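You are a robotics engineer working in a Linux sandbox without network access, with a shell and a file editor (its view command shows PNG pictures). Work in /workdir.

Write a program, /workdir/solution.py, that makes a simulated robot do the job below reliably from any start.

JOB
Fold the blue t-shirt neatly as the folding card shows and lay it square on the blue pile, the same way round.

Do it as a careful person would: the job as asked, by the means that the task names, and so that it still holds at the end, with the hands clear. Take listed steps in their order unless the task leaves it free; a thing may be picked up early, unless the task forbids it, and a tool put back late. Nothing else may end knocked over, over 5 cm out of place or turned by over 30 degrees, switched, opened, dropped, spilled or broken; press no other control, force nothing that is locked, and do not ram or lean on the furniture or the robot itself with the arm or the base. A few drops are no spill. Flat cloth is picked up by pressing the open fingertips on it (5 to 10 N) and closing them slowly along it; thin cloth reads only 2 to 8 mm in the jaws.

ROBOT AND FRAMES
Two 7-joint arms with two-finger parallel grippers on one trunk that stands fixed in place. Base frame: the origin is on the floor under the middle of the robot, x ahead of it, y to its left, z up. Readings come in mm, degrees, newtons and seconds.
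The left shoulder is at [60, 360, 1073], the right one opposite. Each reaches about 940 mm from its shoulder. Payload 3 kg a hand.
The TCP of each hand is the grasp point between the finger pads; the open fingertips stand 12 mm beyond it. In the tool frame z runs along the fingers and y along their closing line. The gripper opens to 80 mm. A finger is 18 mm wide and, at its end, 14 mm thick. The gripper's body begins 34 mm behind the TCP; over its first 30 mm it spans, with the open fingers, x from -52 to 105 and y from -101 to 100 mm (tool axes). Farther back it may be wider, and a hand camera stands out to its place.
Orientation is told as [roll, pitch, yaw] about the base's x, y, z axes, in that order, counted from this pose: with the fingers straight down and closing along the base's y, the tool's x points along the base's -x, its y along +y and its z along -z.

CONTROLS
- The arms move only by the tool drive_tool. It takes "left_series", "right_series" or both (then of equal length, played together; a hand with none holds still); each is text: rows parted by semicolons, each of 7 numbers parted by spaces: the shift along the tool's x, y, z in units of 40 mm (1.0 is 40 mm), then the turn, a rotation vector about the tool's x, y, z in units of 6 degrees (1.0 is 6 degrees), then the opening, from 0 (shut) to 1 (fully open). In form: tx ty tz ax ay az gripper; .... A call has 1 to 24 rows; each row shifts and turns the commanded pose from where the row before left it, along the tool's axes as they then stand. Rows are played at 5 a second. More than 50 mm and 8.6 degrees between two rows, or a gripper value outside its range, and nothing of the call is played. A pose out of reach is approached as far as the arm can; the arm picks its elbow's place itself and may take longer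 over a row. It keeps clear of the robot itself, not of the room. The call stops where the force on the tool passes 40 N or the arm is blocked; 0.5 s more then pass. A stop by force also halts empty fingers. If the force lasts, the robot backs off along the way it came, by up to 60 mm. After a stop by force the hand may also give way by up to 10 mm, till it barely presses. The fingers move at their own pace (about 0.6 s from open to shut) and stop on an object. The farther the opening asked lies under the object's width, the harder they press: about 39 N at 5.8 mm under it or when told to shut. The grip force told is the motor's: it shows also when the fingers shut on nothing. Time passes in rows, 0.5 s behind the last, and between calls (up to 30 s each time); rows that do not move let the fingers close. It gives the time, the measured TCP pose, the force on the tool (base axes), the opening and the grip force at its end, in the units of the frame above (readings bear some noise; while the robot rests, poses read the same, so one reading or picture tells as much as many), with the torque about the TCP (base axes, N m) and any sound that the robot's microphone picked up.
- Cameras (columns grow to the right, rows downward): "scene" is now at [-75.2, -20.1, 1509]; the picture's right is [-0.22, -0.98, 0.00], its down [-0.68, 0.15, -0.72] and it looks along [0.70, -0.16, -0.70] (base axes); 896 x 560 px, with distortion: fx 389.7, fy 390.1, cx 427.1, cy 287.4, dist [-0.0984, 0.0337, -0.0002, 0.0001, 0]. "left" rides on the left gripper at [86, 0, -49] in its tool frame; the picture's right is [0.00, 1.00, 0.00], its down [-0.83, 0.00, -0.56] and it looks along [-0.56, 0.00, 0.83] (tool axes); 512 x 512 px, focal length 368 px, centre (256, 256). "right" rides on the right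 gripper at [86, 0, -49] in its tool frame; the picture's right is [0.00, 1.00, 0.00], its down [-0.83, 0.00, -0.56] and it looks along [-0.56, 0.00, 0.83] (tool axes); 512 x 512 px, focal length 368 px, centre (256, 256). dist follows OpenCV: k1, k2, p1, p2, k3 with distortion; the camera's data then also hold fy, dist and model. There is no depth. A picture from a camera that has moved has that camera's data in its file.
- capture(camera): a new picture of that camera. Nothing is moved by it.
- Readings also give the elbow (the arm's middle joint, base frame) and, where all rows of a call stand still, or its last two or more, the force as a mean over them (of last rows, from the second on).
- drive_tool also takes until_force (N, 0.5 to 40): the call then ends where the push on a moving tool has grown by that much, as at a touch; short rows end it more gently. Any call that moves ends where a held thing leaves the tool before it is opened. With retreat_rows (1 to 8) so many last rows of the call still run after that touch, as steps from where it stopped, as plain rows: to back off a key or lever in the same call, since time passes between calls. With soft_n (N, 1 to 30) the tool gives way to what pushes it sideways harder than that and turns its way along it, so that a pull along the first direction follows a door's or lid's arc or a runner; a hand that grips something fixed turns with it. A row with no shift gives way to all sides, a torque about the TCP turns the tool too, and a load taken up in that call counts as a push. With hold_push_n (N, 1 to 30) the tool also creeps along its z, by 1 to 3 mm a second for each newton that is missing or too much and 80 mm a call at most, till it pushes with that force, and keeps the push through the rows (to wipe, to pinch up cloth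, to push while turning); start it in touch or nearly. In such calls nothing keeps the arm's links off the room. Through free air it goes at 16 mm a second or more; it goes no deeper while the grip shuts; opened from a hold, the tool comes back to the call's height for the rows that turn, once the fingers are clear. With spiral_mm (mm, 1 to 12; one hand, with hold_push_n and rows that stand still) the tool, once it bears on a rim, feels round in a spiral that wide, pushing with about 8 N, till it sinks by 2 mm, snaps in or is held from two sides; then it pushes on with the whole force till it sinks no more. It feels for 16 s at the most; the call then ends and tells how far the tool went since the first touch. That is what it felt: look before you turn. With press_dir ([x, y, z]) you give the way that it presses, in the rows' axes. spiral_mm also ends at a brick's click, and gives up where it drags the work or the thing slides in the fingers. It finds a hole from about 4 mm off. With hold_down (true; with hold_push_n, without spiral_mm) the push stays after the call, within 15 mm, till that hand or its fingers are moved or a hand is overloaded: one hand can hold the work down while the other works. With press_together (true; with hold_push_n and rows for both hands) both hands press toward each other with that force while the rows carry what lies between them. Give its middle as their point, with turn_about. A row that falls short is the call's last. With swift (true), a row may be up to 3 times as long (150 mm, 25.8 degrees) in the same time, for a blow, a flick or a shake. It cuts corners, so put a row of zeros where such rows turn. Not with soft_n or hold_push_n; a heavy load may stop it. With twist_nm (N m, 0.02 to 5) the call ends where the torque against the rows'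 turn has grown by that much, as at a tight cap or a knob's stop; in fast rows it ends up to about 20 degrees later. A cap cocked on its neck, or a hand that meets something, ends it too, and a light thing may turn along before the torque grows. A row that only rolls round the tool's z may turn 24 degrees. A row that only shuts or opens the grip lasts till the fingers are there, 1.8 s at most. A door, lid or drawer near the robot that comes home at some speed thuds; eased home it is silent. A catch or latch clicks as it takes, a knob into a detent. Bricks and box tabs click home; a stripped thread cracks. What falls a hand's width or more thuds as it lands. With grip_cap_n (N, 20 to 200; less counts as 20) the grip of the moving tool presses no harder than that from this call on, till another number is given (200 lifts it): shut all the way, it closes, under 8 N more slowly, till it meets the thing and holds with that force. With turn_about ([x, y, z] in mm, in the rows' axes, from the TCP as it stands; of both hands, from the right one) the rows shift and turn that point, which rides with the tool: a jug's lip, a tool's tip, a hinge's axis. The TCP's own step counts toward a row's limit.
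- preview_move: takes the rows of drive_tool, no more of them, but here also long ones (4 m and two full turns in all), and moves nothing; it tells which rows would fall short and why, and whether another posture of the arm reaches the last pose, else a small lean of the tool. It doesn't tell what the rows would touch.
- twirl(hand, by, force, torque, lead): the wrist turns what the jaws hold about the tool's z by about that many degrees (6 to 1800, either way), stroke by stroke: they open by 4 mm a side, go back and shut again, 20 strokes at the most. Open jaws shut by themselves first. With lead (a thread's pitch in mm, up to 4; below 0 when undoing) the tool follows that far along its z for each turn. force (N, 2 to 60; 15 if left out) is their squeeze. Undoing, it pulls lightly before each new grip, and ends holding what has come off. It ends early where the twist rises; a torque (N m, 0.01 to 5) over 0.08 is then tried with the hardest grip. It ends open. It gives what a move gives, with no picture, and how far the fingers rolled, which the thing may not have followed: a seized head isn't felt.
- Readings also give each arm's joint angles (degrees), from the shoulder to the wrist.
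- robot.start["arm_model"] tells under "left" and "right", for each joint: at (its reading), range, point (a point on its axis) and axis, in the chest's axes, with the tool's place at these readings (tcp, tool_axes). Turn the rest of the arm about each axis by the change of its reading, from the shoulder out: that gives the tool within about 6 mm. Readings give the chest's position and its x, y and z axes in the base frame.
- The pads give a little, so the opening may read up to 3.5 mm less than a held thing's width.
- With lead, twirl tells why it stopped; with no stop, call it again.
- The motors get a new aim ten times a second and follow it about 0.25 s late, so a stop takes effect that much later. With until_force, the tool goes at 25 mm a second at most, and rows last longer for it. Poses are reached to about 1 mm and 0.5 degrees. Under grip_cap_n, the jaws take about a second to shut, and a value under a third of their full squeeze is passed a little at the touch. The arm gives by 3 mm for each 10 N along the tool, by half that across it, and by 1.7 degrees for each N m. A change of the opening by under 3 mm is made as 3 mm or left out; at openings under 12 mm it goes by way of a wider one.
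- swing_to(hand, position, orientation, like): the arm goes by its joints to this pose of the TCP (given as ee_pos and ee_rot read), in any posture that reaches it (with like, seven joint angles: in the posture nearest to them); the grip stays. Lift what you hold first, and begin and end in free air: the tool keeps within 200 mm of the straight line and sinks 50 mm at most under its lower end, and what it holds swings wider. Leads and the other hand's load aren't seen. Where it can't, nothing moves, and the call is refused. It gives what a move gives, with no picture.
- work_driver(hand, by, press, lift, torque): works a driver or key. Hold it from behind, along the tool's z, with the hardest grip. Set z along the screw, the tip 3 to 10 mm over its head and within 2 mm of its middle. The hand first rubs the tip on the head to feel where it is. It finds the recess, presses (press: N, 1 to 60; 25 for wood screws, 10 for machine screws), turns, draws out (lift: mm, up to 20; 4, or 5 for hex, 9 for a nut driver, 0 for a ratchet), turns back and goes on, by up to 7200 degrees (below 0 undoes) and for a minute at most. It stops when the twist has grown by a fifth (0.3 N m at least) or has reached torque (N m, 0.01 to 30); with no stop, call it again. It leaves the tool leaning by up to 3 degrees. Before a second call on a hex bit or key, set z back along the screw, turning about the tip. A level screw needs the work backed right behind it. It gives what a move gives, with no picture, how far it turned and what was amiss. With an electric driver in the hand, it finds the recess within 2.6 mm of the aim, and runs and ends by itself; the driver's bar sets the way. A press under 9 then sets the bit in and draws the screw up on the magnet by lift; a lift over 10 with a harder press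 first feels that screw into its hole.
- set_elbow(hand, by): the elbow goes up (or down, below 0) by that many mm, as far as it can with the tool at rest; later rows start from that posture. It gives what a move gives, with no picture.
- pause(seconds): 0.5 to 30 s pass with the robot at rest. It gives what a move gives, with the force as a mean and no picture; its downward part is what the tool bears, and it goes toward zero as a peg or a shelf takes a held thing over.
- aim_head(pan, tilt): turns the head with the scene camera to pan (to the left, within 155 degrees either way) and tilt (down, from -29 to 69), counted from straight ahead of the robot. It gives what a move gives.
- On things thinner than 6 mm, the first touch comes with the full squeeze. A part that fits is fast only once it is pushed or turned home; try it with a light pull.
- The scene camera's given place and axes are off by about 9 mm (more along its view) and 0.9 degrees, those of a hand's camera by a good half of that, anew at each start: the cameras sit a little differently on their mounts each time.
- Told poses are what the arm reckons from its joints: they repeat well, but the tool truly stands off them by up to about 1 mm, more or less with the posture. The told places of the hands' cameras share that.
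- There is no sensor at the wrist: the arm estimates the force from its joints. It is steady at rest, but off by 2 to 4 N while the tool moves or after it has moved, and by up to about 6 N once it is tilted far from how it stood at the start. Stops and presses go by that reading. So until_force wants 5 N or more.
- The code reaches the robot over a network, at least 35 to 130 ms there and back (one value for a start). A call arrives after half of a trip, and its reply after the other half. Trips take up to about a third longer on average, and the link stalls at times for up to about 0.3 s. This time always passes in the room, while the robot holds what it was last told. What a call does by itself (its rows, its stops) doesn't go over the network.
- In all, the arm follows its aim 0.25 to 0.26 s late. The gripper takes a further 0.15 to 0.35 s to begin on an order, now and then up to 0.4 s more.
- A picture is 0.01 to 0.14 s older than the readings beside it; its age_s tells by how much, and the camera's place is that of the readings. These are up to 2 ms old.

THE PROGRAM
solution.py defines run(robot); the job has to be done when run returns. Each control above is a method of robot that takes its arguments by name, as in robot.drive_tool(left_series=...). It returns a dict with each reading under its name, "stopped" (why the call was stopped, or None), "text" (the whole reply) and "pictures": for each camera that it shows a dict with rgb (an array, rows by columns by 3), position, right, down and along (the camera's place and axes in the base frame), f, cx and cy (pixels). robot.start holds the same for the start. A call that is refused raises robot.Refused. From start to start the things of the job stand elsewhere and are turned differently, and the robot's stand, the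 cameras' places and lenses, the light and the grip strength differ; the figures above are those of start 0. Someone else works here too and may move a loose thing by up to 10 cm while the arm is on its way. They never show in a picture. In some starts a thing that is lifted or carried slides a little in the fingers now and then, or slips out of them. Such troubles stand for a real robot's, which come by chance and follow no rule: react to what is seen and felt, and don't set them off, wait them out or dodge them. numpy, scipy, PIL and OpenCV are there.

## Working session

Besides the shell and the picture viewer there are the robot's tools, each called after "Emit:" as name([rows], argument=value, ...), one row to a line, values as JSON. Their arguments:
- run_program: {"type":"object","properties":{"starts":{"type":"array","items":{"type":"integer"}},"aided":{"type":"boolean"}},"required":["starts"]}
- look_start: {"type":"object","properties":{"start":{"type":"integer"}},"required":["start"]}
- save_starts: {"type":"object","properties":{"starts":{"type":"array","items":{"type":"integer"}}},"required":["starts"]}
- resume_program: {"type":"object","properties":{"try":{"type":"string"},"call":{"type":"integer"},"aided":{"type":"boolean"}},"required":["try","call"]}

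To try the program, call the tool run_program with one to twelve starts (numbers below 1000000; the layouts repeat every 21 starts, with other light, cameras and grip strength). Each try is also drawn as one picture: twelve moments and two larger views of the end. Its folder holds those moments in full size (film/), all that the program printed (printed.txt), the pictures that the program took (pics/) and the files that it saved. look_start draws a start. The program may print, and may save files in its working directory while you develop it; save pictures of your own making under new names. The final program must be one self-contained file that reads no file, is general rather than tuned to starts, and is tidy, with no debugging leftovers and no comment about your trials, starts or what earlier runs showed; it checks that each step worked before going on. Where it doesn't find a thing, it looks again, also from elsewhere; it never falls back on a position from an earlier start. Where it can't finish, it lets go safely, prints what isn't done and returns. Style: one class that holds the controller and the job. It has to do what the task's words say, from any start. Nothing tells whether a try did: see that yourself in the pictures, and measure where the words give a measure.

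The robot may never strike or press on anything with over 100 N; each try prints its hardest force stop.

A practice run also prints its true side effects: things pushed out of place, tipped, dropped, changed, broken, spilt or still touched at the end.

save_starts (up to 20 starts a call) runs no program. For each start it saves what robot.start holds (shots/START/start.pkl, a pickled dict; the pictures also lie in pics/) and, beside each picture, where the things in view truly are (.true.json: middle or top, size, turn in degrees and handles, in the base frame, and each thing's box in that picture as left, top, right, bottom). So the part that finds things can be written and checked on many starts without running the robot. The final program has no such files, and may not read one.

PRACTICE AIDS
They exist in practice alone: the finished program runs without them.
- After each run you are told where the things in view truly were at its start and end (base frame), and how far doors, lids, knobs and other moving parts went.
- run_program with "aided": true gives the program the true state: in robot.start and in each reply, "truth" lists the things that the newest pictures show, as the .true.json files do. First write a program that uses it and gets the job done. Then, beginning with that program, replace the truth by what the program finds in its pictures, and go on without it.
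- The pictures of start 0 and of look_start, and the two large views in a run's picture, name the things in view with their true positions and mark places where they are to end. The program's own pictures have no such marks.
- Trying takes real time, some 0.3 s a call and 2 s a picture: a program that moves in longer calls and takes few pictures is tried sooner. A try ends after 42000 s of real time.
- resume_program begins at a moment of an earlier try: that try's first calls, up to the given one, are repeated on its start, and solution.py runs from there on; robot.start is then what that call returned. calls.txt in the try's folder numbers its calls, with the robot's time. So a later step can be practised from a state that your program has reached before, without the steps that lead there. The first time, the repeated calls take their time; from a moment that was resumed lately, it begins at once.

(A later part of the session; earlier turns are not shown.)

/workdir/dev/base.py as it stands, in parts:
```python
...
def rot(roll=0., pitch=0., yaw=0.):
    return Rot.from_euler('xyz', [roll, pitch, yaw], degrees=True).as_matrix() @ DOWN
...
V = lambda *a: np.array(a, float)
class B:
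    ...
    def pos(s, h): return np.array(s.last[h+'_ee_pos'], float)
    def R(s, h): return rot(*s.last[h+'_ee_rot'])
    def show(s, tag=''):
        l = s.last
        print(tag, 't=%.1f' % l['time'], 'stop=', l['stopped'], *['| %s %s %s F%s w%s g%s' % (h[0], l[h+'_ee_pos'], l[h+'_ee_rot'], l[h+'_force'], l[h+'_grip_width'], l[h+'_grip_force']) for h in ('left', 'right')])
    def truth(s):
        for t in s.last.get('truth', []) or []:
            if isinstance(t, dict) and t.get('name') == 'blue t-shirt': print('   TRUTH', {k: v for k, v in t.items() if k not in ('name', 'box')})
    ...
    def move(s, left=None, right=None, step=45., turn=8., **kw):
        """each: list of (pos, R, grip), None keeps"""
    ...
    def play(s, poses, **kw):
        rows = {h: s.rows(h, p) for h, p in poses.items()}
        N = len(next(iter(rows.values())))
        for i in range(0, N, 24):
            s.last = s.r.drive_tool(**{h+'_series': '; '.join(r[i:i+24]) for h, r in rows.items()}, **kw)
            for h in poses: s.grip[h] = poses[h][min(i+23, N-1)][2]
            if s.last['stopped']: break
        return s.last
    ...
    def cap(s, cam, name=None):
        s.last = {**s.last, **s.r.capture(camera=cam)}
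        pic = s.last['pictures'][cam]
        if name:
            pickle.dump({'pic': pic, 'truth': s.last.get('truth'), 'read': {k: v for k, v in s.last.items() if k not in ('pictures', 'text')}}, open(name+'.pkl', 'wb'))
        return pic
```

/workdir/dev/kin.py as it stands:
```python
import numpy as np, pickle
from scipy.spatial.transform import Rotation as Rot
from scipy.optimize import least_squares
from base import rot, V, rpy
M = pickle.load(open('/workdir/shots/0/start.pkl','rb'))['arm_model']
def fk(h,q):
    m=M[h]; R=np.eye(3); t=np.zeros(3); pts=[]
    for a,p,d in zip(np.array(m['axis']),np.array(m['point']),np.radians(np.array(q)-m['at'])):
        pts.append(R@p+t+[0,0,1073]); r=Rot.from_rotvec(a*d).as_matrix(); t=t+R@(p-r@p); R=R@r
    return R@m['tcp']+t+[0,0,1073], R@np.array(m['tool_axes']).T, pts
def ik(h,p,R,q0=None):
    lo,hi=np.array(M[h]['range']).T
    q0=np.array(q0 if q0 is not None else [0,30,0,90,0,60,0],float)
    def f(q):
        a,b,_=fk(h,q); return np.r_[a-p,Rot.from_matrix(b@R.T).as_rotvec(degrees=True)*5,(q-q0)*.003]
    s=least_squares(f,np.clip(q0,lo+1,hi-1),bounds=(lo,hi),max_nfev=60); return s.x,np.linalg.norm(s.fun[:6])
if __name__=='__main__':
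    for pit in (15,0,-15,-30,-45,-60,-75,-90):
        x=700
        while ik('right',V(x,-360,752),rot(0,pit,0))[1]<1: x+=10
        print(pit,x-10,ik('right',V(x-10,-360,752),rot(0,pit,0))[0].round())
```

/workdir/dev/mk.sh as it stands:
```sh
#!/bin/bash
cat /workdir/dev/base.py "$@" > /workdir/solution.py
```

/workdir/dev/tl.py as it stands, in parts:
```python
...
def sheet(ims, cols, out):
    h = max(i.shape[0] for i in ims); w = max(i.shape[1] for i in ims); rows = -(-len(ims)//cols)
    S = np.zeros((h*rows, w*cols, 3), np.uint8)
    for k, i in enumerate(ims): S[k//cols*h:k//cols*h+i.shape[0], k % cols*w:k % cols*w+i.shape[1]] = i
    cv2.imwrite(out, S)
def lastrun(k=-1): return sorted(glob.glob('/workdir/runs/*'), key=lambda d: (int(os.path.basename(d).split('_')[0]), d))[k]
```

View /workdir/pics/a.jpg

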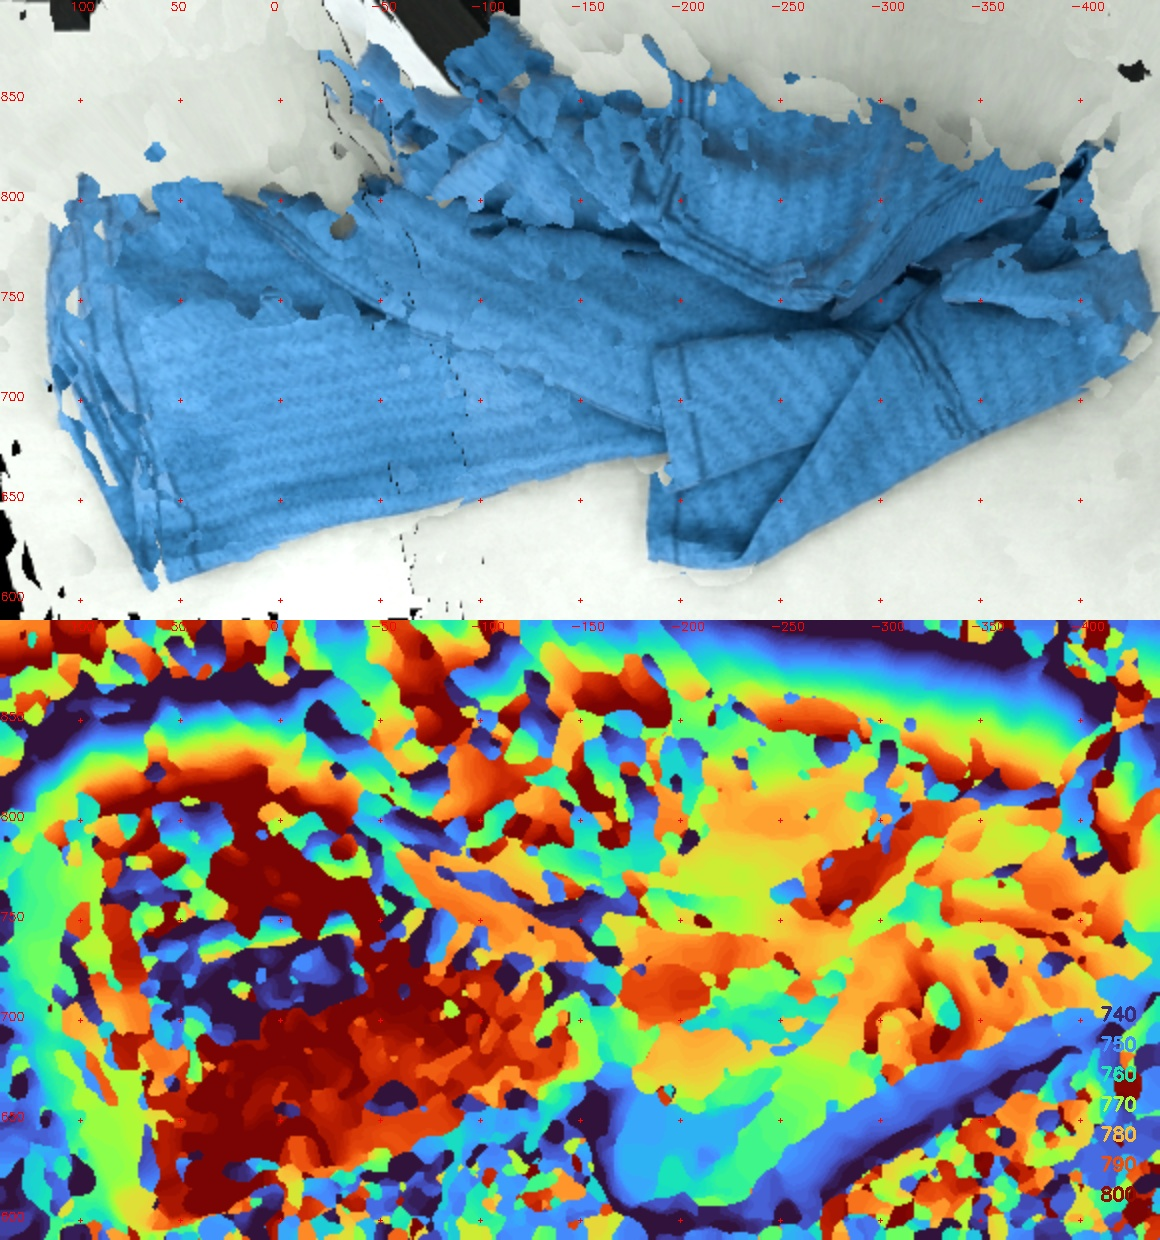

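View /workdir/pics/b.jpg

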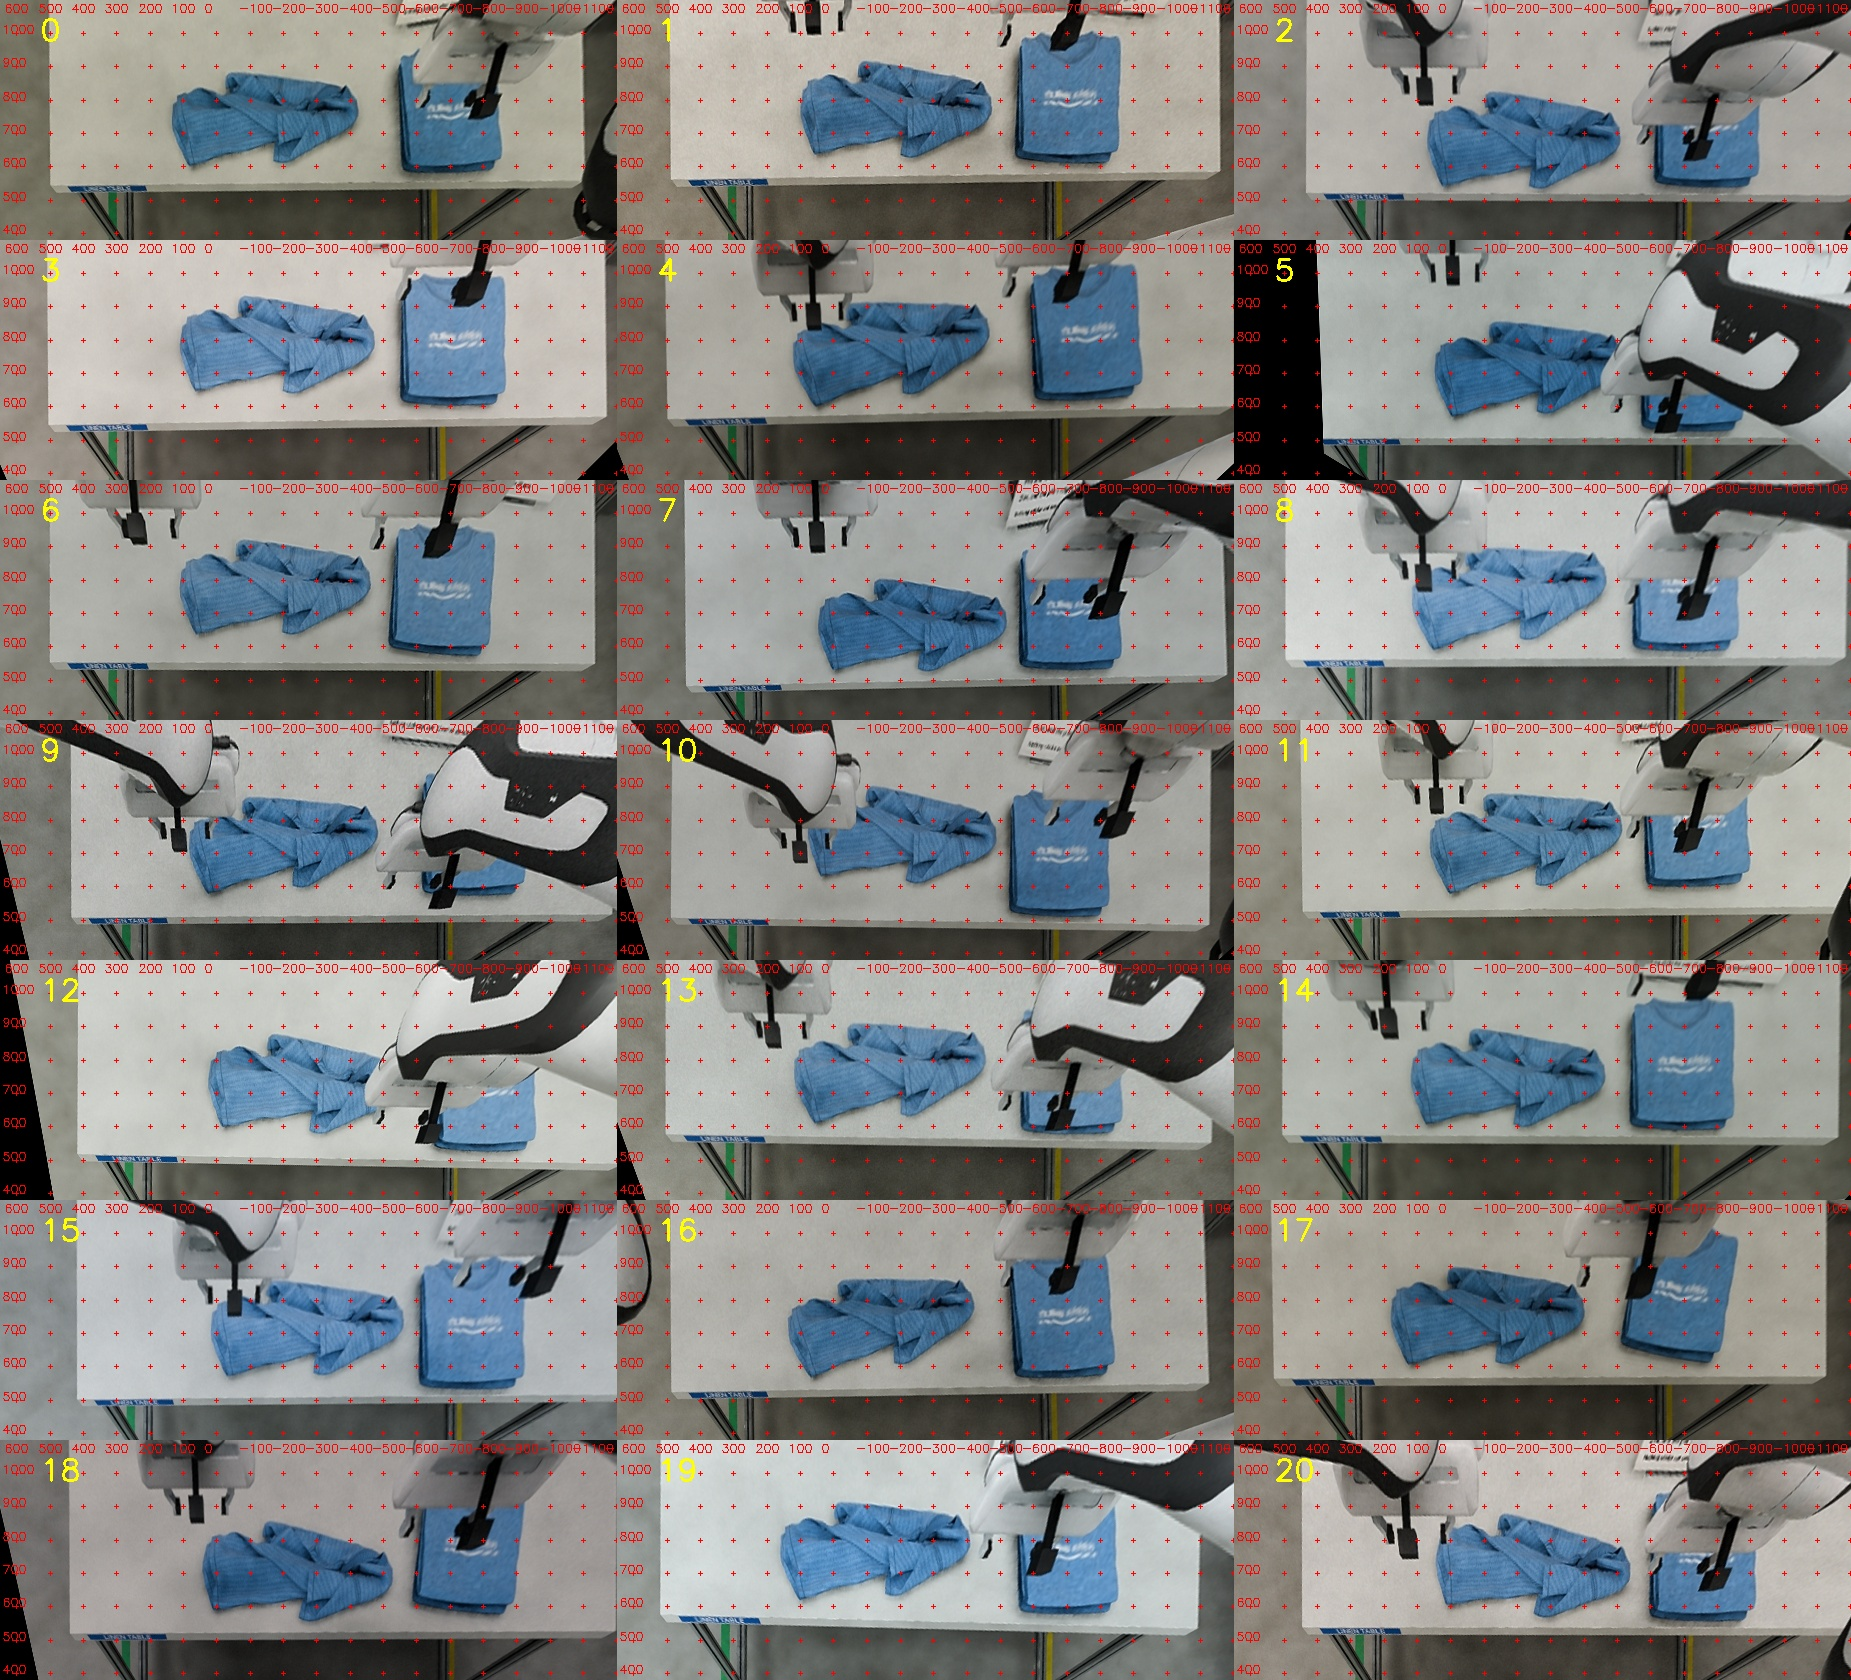

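```bash
cd /workdir
cat > dev/e2.py <<'EOF'
def run(robot):
    b = B(robot); t0=time.time()
    def S(tag): b.show(tag); print('   real', round(time.time()-t0))
    b.move(left=(V(400,500,1100),rot()), right=[(V(795,-195,900),rot(0,0,70),.5),(V(795,-195,810),)]); S('above'); b.cap('right')
    b.move(right=(V(795,-195,745),), step=5, until_force=5); S('touch'); b.cap('right')
    b.play({'right':[(b.pos('right'),b.R('right'),g) for g in (.4,.3,.2,.1,0,0,0)]}, hold_push_n=6); S('shut'); b.cap('right')
    b.move(right=(V(780,-195,880),)); S('up'); b.cap('right'); b.cap('scene'); b.truth()
    b.move(right=(V(700,-150,1150),rot(0,0,0))); S('up'); b.cap('scene'); b.truth()
    b.move(right=(V(700,-100,1550),rot(0,-60,0))); S('up'); b.cap('scene'); b.truth()
    b.last=robot.pause(seconds=2); S('pause'); b.cap('scene'); b.truth()
EOF
dev/mk.sh dev/e2.py; cat > dev/v.py <<'EOF'
"""v.py [run] [first] [last] [cols] [height]: contact sheet of a run's pictures"""
import sys; sys.path.insert(0,'/workdir/dev')
from tl import *
a=sys.argv[1:]+[None]*5
d=lastrun() if a[0] in (None,'-') else glob.glob('/workdir/runs/'+a[0]+'*')[0]
fs=sorted(f for f in glob.glob(d+'/pics/*.png') if not os.path.basename(f).startswith('000'))
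fs=fs[int(a[1] or 0):int(a[2] or 99)]; H=int(a[4] or 400); ims=[]
for f in fs:
    im=cv2.imread(f)
    im=im[:,130:750] if 'scene' in f else im[::-1,::-1]
    im=cv2.resize(im,None,fx=H/im.shape[0],fy=H/im.shape[0],interpolation=cv2.INTER_AREA); im=cv2.convertScaleAbs(im,alpha=1.25)
    cv2.putText(im,os.path.basename(f)[:-4],(3,15),0,.5,(0,0,255),1); ims.append(im)
sheet(ims,min(int(a[3] or 4),len(ims)),'/workdir/pics/a.jpg'); print(d,len(fs))
EOF
```

```text
(no output)
```

Emit:
run_program(starts=[0], aided=true)

```text
start 0: the program ran to its end; ended at 21 s after 15 calls; force stops 0; side effects: gown tee is still touched; picture: runs/006_start0/film.png
truly, at the start (base frame, mm): blue t-shirt middle [755.0, -169.0, 755.0], its own corners (two of the hem, then the upper outer ends) [[814.0, 105.0, 755.0], [786.0, 92.0, 742.0], [859.0, -56.0, 771.0], [624.0, -208.0, 751.0]], the middle of its top edge [786.0, -319.0, 747.0], 32% lying open
truly, at the end (base frame, mm): blue t-shirt middle [720.0, -97.0, 1178.0], its own corners (two of the hem, then the upper outer ends) [[742.0, -69.0, 796.0], [805.0, -110.0, 971.0], [705.0, -53.0, 1428.0], [670.0, -131.0, 984.0]], the middle of its top edge [658.0, -55.0, 1356.0], 7% lying open
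e tool changed by as much as was asked; the commanded pose now lies on the row's line, as far along as the tool got | l [399.6, 500.4, 1100.2] [0.0, 0.0, 0.0] F[-0.8, 1.6, -0.6] w80.2 g0.0 | r [795.7, -195.8, 761.5] [-0.2, -0.3, 70.1] F[0.8, -0.4, 2.1] w39.9 g0.2
   real 89
shut t=11.2 stop= None | l [399.6, 500.5, 1100.2] [0.0, 0.0, 0.0] F[-0.8, 1.6, -0.9] w80.2 g0.0 | r [796.2, -195.8, 759.6] [-0.3, -0.2, 70.0] F[0.7, -1.0, 6.7] w2.3 g38.6
   real 260
up t=12.6 stop= None | l [400.1, 500.2, 1100.1] [0.0, 0.0, 0.0] F[0.6, 1.2, -2.0] w80.2 g0.1 | r [779.4, -194.9, 876.0] [0.1, 0.0, 70.0] F[1.1, -0.7, -1.2] w2.3 g39.2
   real 310
   TRUTH {'centre': [750.0, -167.0, 763.0], 'corners': [[799.0, -412.0, 766.0], [802.0, 120.0, 744.0], [608.0, 72.0, 756.0], [728.0, -413.0, 762.0]], 'top_z': 886.0, 'own_corners': [[814.0, 105.0, 755.0], [786.0, 92.0, 742.0], [802.0, -62.0, 786.0], [623.0, -208.0, 750.0]], 'lies_open': 0.28, 'neck': [784.0, -307.0, 752.0]}
up t=16.0 stop= None | l [399.8, 500.3, 1100.2] [0.0, 0.0, 0.0] F[-0.4, 0.6, -1.0] w80.2 g0.0 | r [699.3, -148.9, 1150.5] [0.3, 0.0, 0.1] F[1.3, -1.0, -0.6] w2.3 g39.3
   real 432
   TRUTH {'centre': [706.0, -115.0, 847.0], 'corners': [[802.0, 120.0, 744.0], [606.0, 78.0, 756.0], [566.0, -253.0, 742.0], [742.0, -247.0, 802.0]], 'top_z': 1159.0, 'own_corners': [[814.0, 105.0, 755.0], [786.0, 92.0, 742.0], [663.0, -122.0, 1018.0], [589.0, -262.0, 751.0]], 'lies_open': 0.2, 'neck': [653.0, -176.0, 967.0]}
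up t=18.5 stop= None | l [399.9, 500.3, 1100.1] [0.0, 0.0, 0.0] F[-0.7, -0.2, -1.8] w80.2 g0.1 | r [699.6, -97.3, 1550.3] [-1.1, -59.8, 0.9] F[1.9, 0.2, -1.6] w2.3 g39.0
   real 513
   TRUTH {'centre': [716.0, -88.0, 1178.0], 'corners': [[804.0, -90.0, 1082.0], [758.0, 23.0, 947.0], [633.0, -53.0, 1433.0], [697.0, -160.0, 1067.0]], 'top_z': 1566.0, 'own_corners': [[742.0, -50.0, 796.0], [797.0, -80.0, 969.0], [703.0, -51.0, 1428.0], [660.0, -115.0, 983.0]], 'lies_open': 0.07, 'neck': [658.0, -49.0, 1357.0]}
pause t=21.3 stop= None | l [399.8, 500.4, 1100.1] [0.0, 0.0, 0.0] F[-0.4, -0.1, -1.6] w80.2 g0.1 | r [699.7, -97.4, 1550.3] [-0.3, -60.3, 0.3] F[1.4, 0.8, 0.6] w2.3 g39.0
   real 602
   TRUTH {'centre': [720.0, -97.0, 1178.0], 'corners': [[811.0, -112.0, 1030.0], [750.0, 3.0, 939.0], [633.0, -57.0, 1431.0], [698.0, -168.0, 1072.0]], 'top_z': 1566.0, 'own_corners': [[743.0, -69.0, 795.0], [806.0, -109.0, 971.0], [704.0, -53.0, 1428.0], [670.0, -132.0, 984.0]], 'lies_open': 0.07, 'neck': [658.0, -55.0, 1356.0]}
```

```bash
cd /workdir; python3 dev/v.py
```

```text
/workdir/runs/006_start0 8
```

View /workdir/pics/a.jpg

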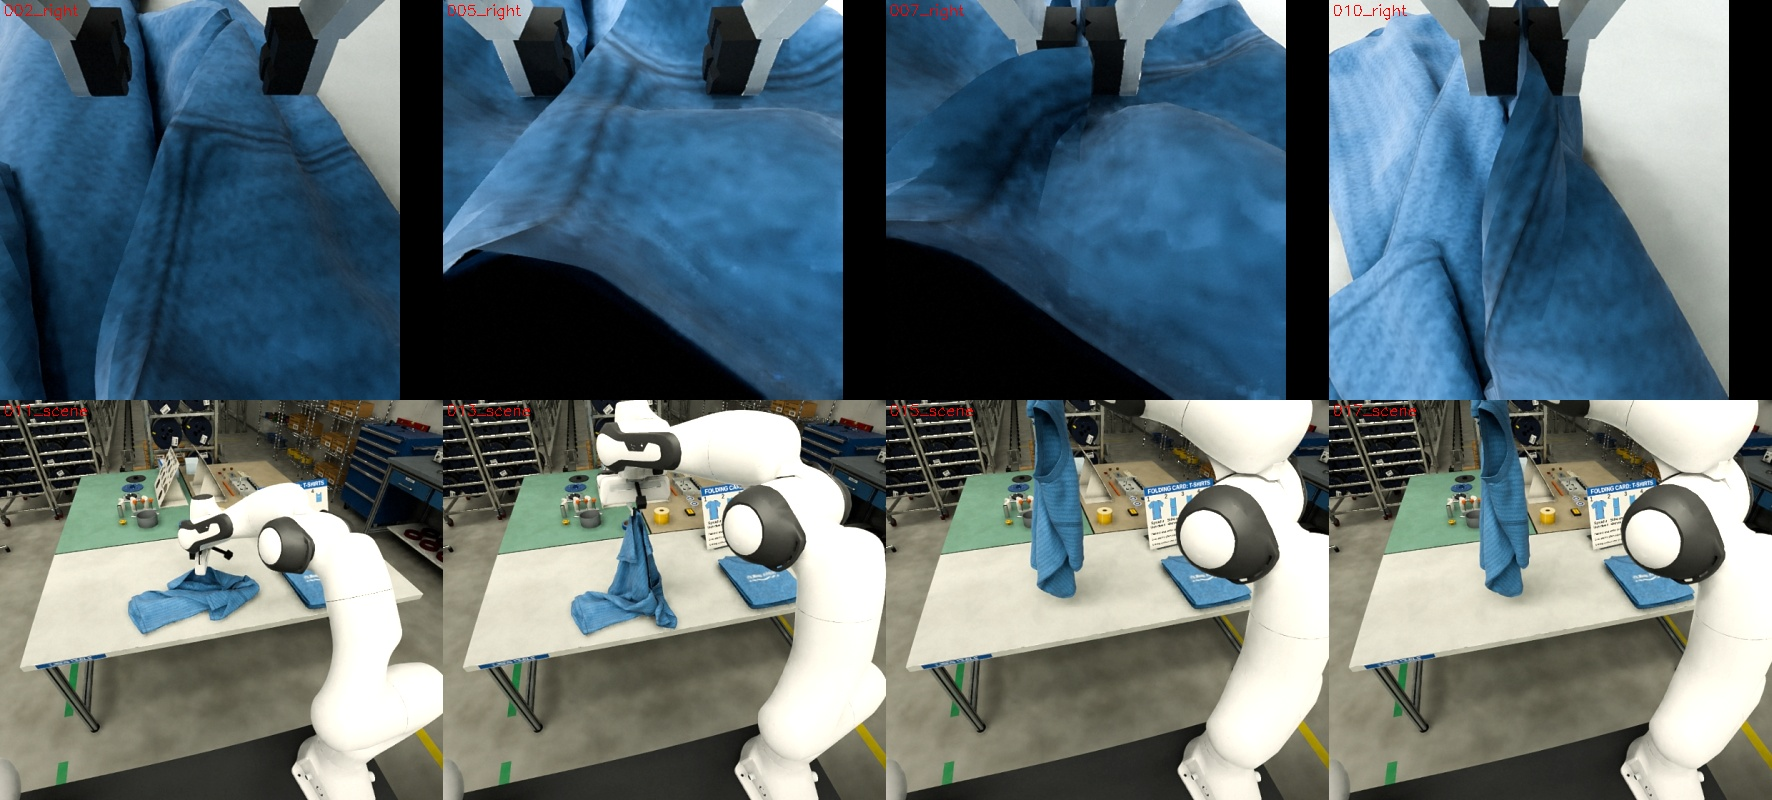

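Emit:
run_program(starts=[0,2,17,19], aided=true)

```text
start 0: the program ran to its end; ended at 9 s after 8 calls; force stops 0; side effects: none; picture: runs/007_start0/film.png
truly, at the start (base frame, mm): blue t-shirt middle [755.0, -169.0, 755.0], its own corners (two of the hem, then the upper outer ends) [[814.0, 105.0, 755.0], [786.0, 92.0, 742.0], [859.0, -56.0, 771.0], [624.0, -208.0, 751.0]], the middle of its top edge [786.0, -319.0, 747.0], 32% lying open
truly, at the end (base frame, mm): blue t-shirt middle [755.0, -169.0, 755.0], its own corners (two of the hem, then the upper outer ends) [[814.0, 105.0, 755.0], [786.0, 92.0, 742.0], [859.0, -56.0, 771.0], [624.0, -208.0, 751.0]], the middle of its top edge [786.0, -319.0, 747.0], 32% lying open
/workdir/runs/007_start0 17:20:07 0.0 2
17:20:44

start 2: the program ran to its end; ended at 8 s after 8 calls; force stops 0; side effects: none; picture: runs/007_start2/film.png
truly, at the start (base frame, mm): blue t-shirt middle [661.0, -207.0, 755.0], its own corners (two of the hem, then the upper outer ends) [[732.0, 64.0, 755.0], [703.0, 53.0, 742.0], [770.0, -99.0, 771.0], [528.0, -241.0, 751.0]], the middle of its top edge [685.0, -358.0, 747.0], 32% lying open
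truly, at the end (base frame, mm): blue t-shirt middle [661.0, -207.0, 755.0], its own corners (two of the hem, then the upper outer ends) [[732.0, 64.0, 755.0], [703.0, 53.0, 742.0], [770.0, -99.0, 771.0], [528.0, -241.0, 751.0]], the middle of its top edge [685.0, -358.0, 747.0], 32% lying open
/workdir/runs/007_start2 17:20:06 -2.5094015723602645 2
17:20:40

start 17: the program ran to its end; ended at 8 s after 8 calls; force stops 0; side effects: none; picture: runs/007_start17/film.png
truly, at the start (base frame, mm): blue t-shirt middle [734.0, -141.0, 755.0], its own corners (two of the hem, then the upper outer ends) [[799.0, 133.0, 755.0], [771.0, 120.0, 742.0], [841.0, -30.0, 771.0], [602.0, -177.0, 751.0]], the middle of its top edge [761.0, -291.0, 747.0], 32% lying open
truly, at the end (base frame, mm): blue t-shirt middle [734.0, -141.0, 755.0], its own corners (two of the hem, then the upper outer ends) [[799.0, 133.0, 755.0], [771.0, 120.0, 742.0], [841.0, -30.0, 771.0], [602.0, -177.0, 751.0]], the middle of its top edge [761.0, -291.0, 747.0], 32% lying open
/workdir/runs/007_start17 17:20:06 -1.313084066536002 2
17:20:42

start 19: the program ran to its end; ended at 8 s after 8 calls; force stops 0; side effects: none; picture: runs/007_start19/film.png
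truly, at the start (base frame, mm): blue t-shirt middle [765.0, -148.0, 755.0], its own corners (two of the hem, then the upper outer ends) [[811.0, 129.0, 755.0], [783.0, 114.0, 742.0], [863.0, -30.0, 771.0], [636.0, -194.0, 751.0]], the middle of its top edge [802.0, -296.0, 747.0], 31% lying open
truly, at the end (base frame, mm): blue t-shirt middle [765.0, -148.0, 755.0], its own corners (two of the hem, then the upper outer ends) [[811.0, 129.0, 755.0], [783.0, 114.0, 742.0], [863.0, -30.0, 771.0], [636.0, -194.0, 751.0]], the middle of its top edge [802.0, -296.0, 747.0], 31% lying open
/workdir/runs/007_start19 17:20:06 2.718801928633357 2
17:20:40
```

```bash
cd /workdir; paste - - < /tmp/load.txt | head -20; ls runs; python3 dev/v.py 007 0 4 4 480
```

```text
17:18:11	0.00 0.00 0.00 4/127 1549
17:18:21	0.00 0.00 0.00 2/125 1558
17:18:31	0.00 0.00 0.00 2/125 1561
17:18:41	0.00 0.00 0.00 2/125 1564
17:18:51	0.00 0.00 0.00 2/125 1567
17:19:01	0.00 0.00 0.00 2/125 1570
17:19:11	0.00 0.00 0.00 2/125 1573
17:19:21	0.00 0.00 0.00 2/125 1576
17:19:31	0.00 0.00 0.00 2/125 1579
17:19:41	0.00 0.00 0.00 2/125 1582
17:19:51	0.00 0.00 0.00 1/125 1585
17:20:01	0.00 0.00 0.00 2/125 1588
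17:20:11	0.16 0.03 0.01 2/142 1625
17:20:21	0.13 0.03 0.01 2/142 1628
17:20:31	0.11 0.03 0.01 2/142 1631
17:20:41	0.10 0.03 0.01 2/137 1635
17:20:51	0.08 0.03 0.01 1/131 1638
17:21:01	0.07 0.03 0.01 2/127 1677
002_start1
004_start0
005_start0
006_start0
007_start0
007_start17
007_start19
007_start2
/workdir/runs/007_start17 4
```

View /workdir/pics/a.jpg

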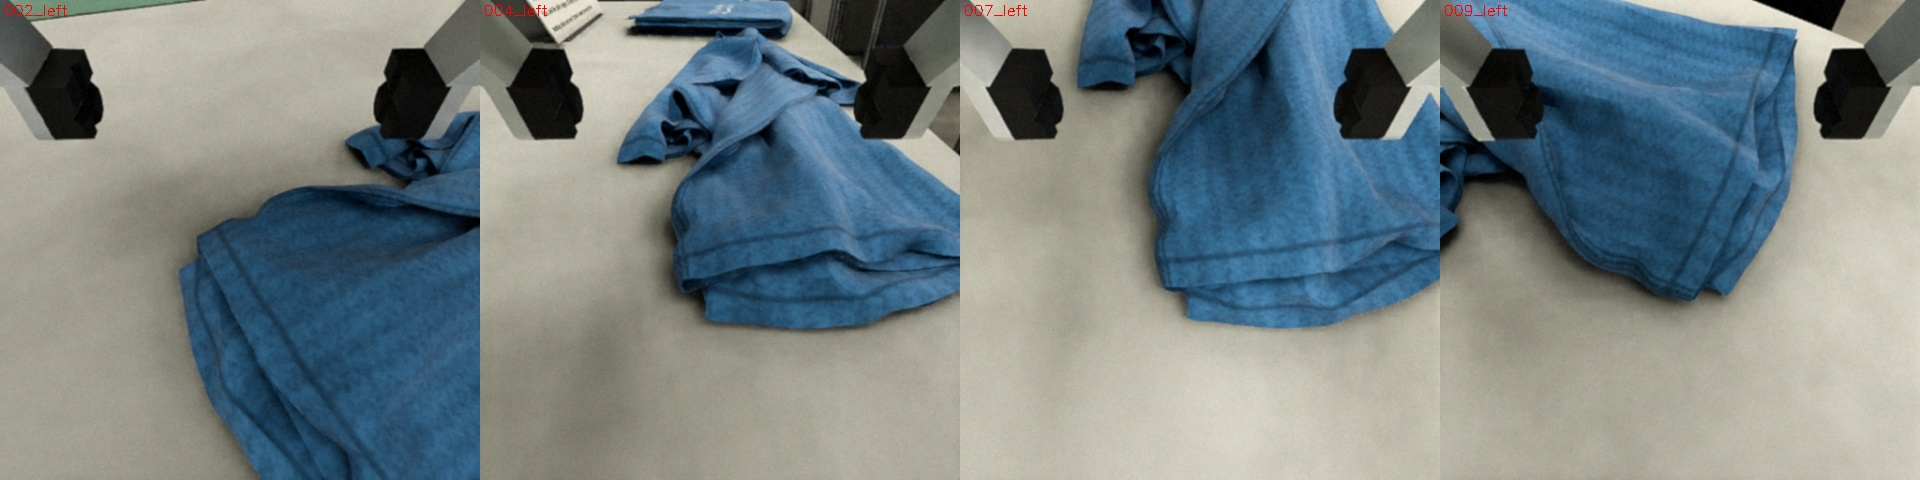

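View /workdir/runs/006_start0/film.png

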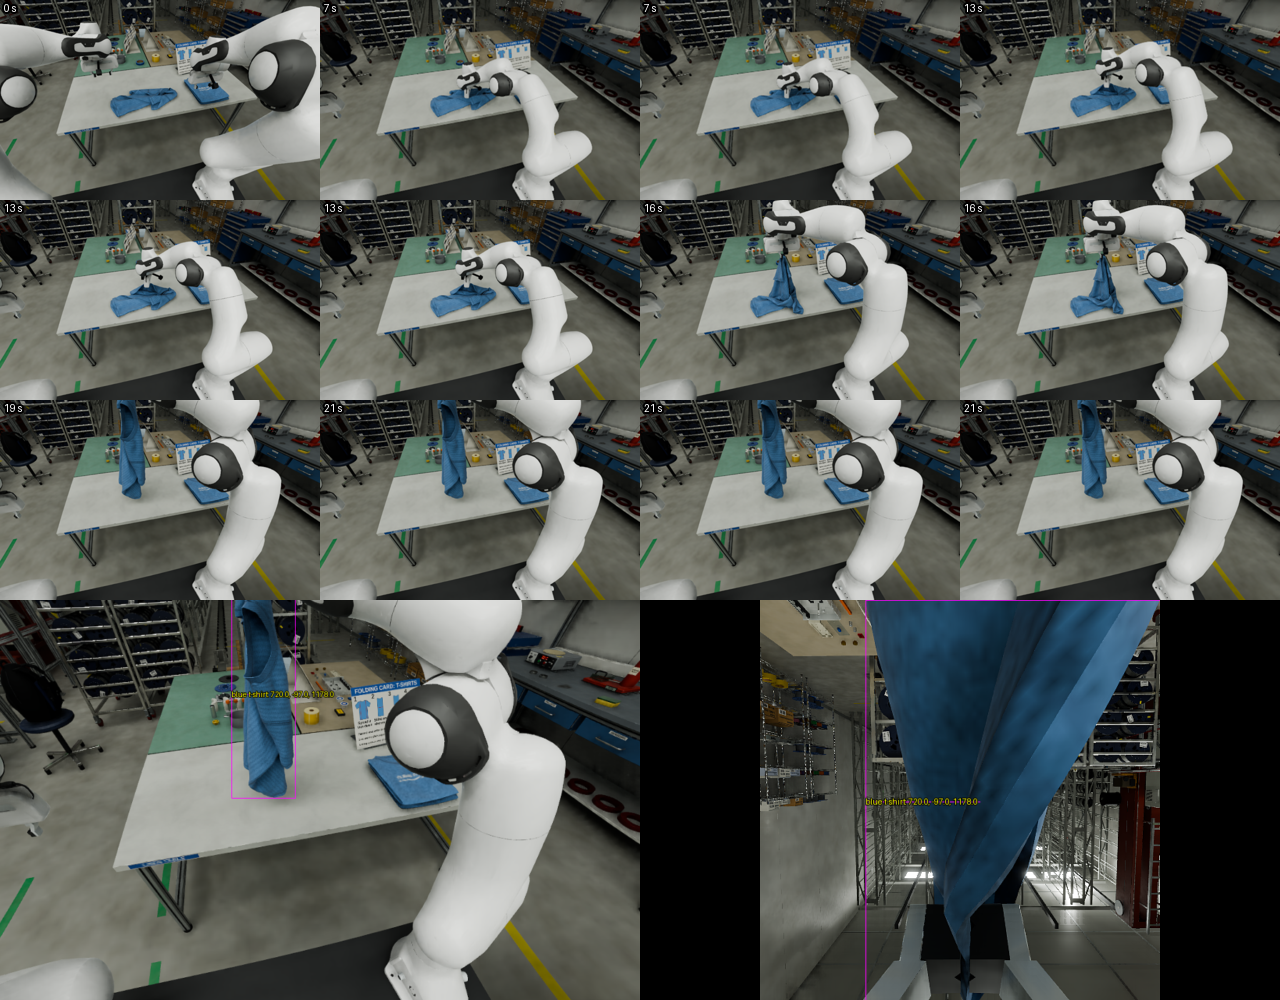

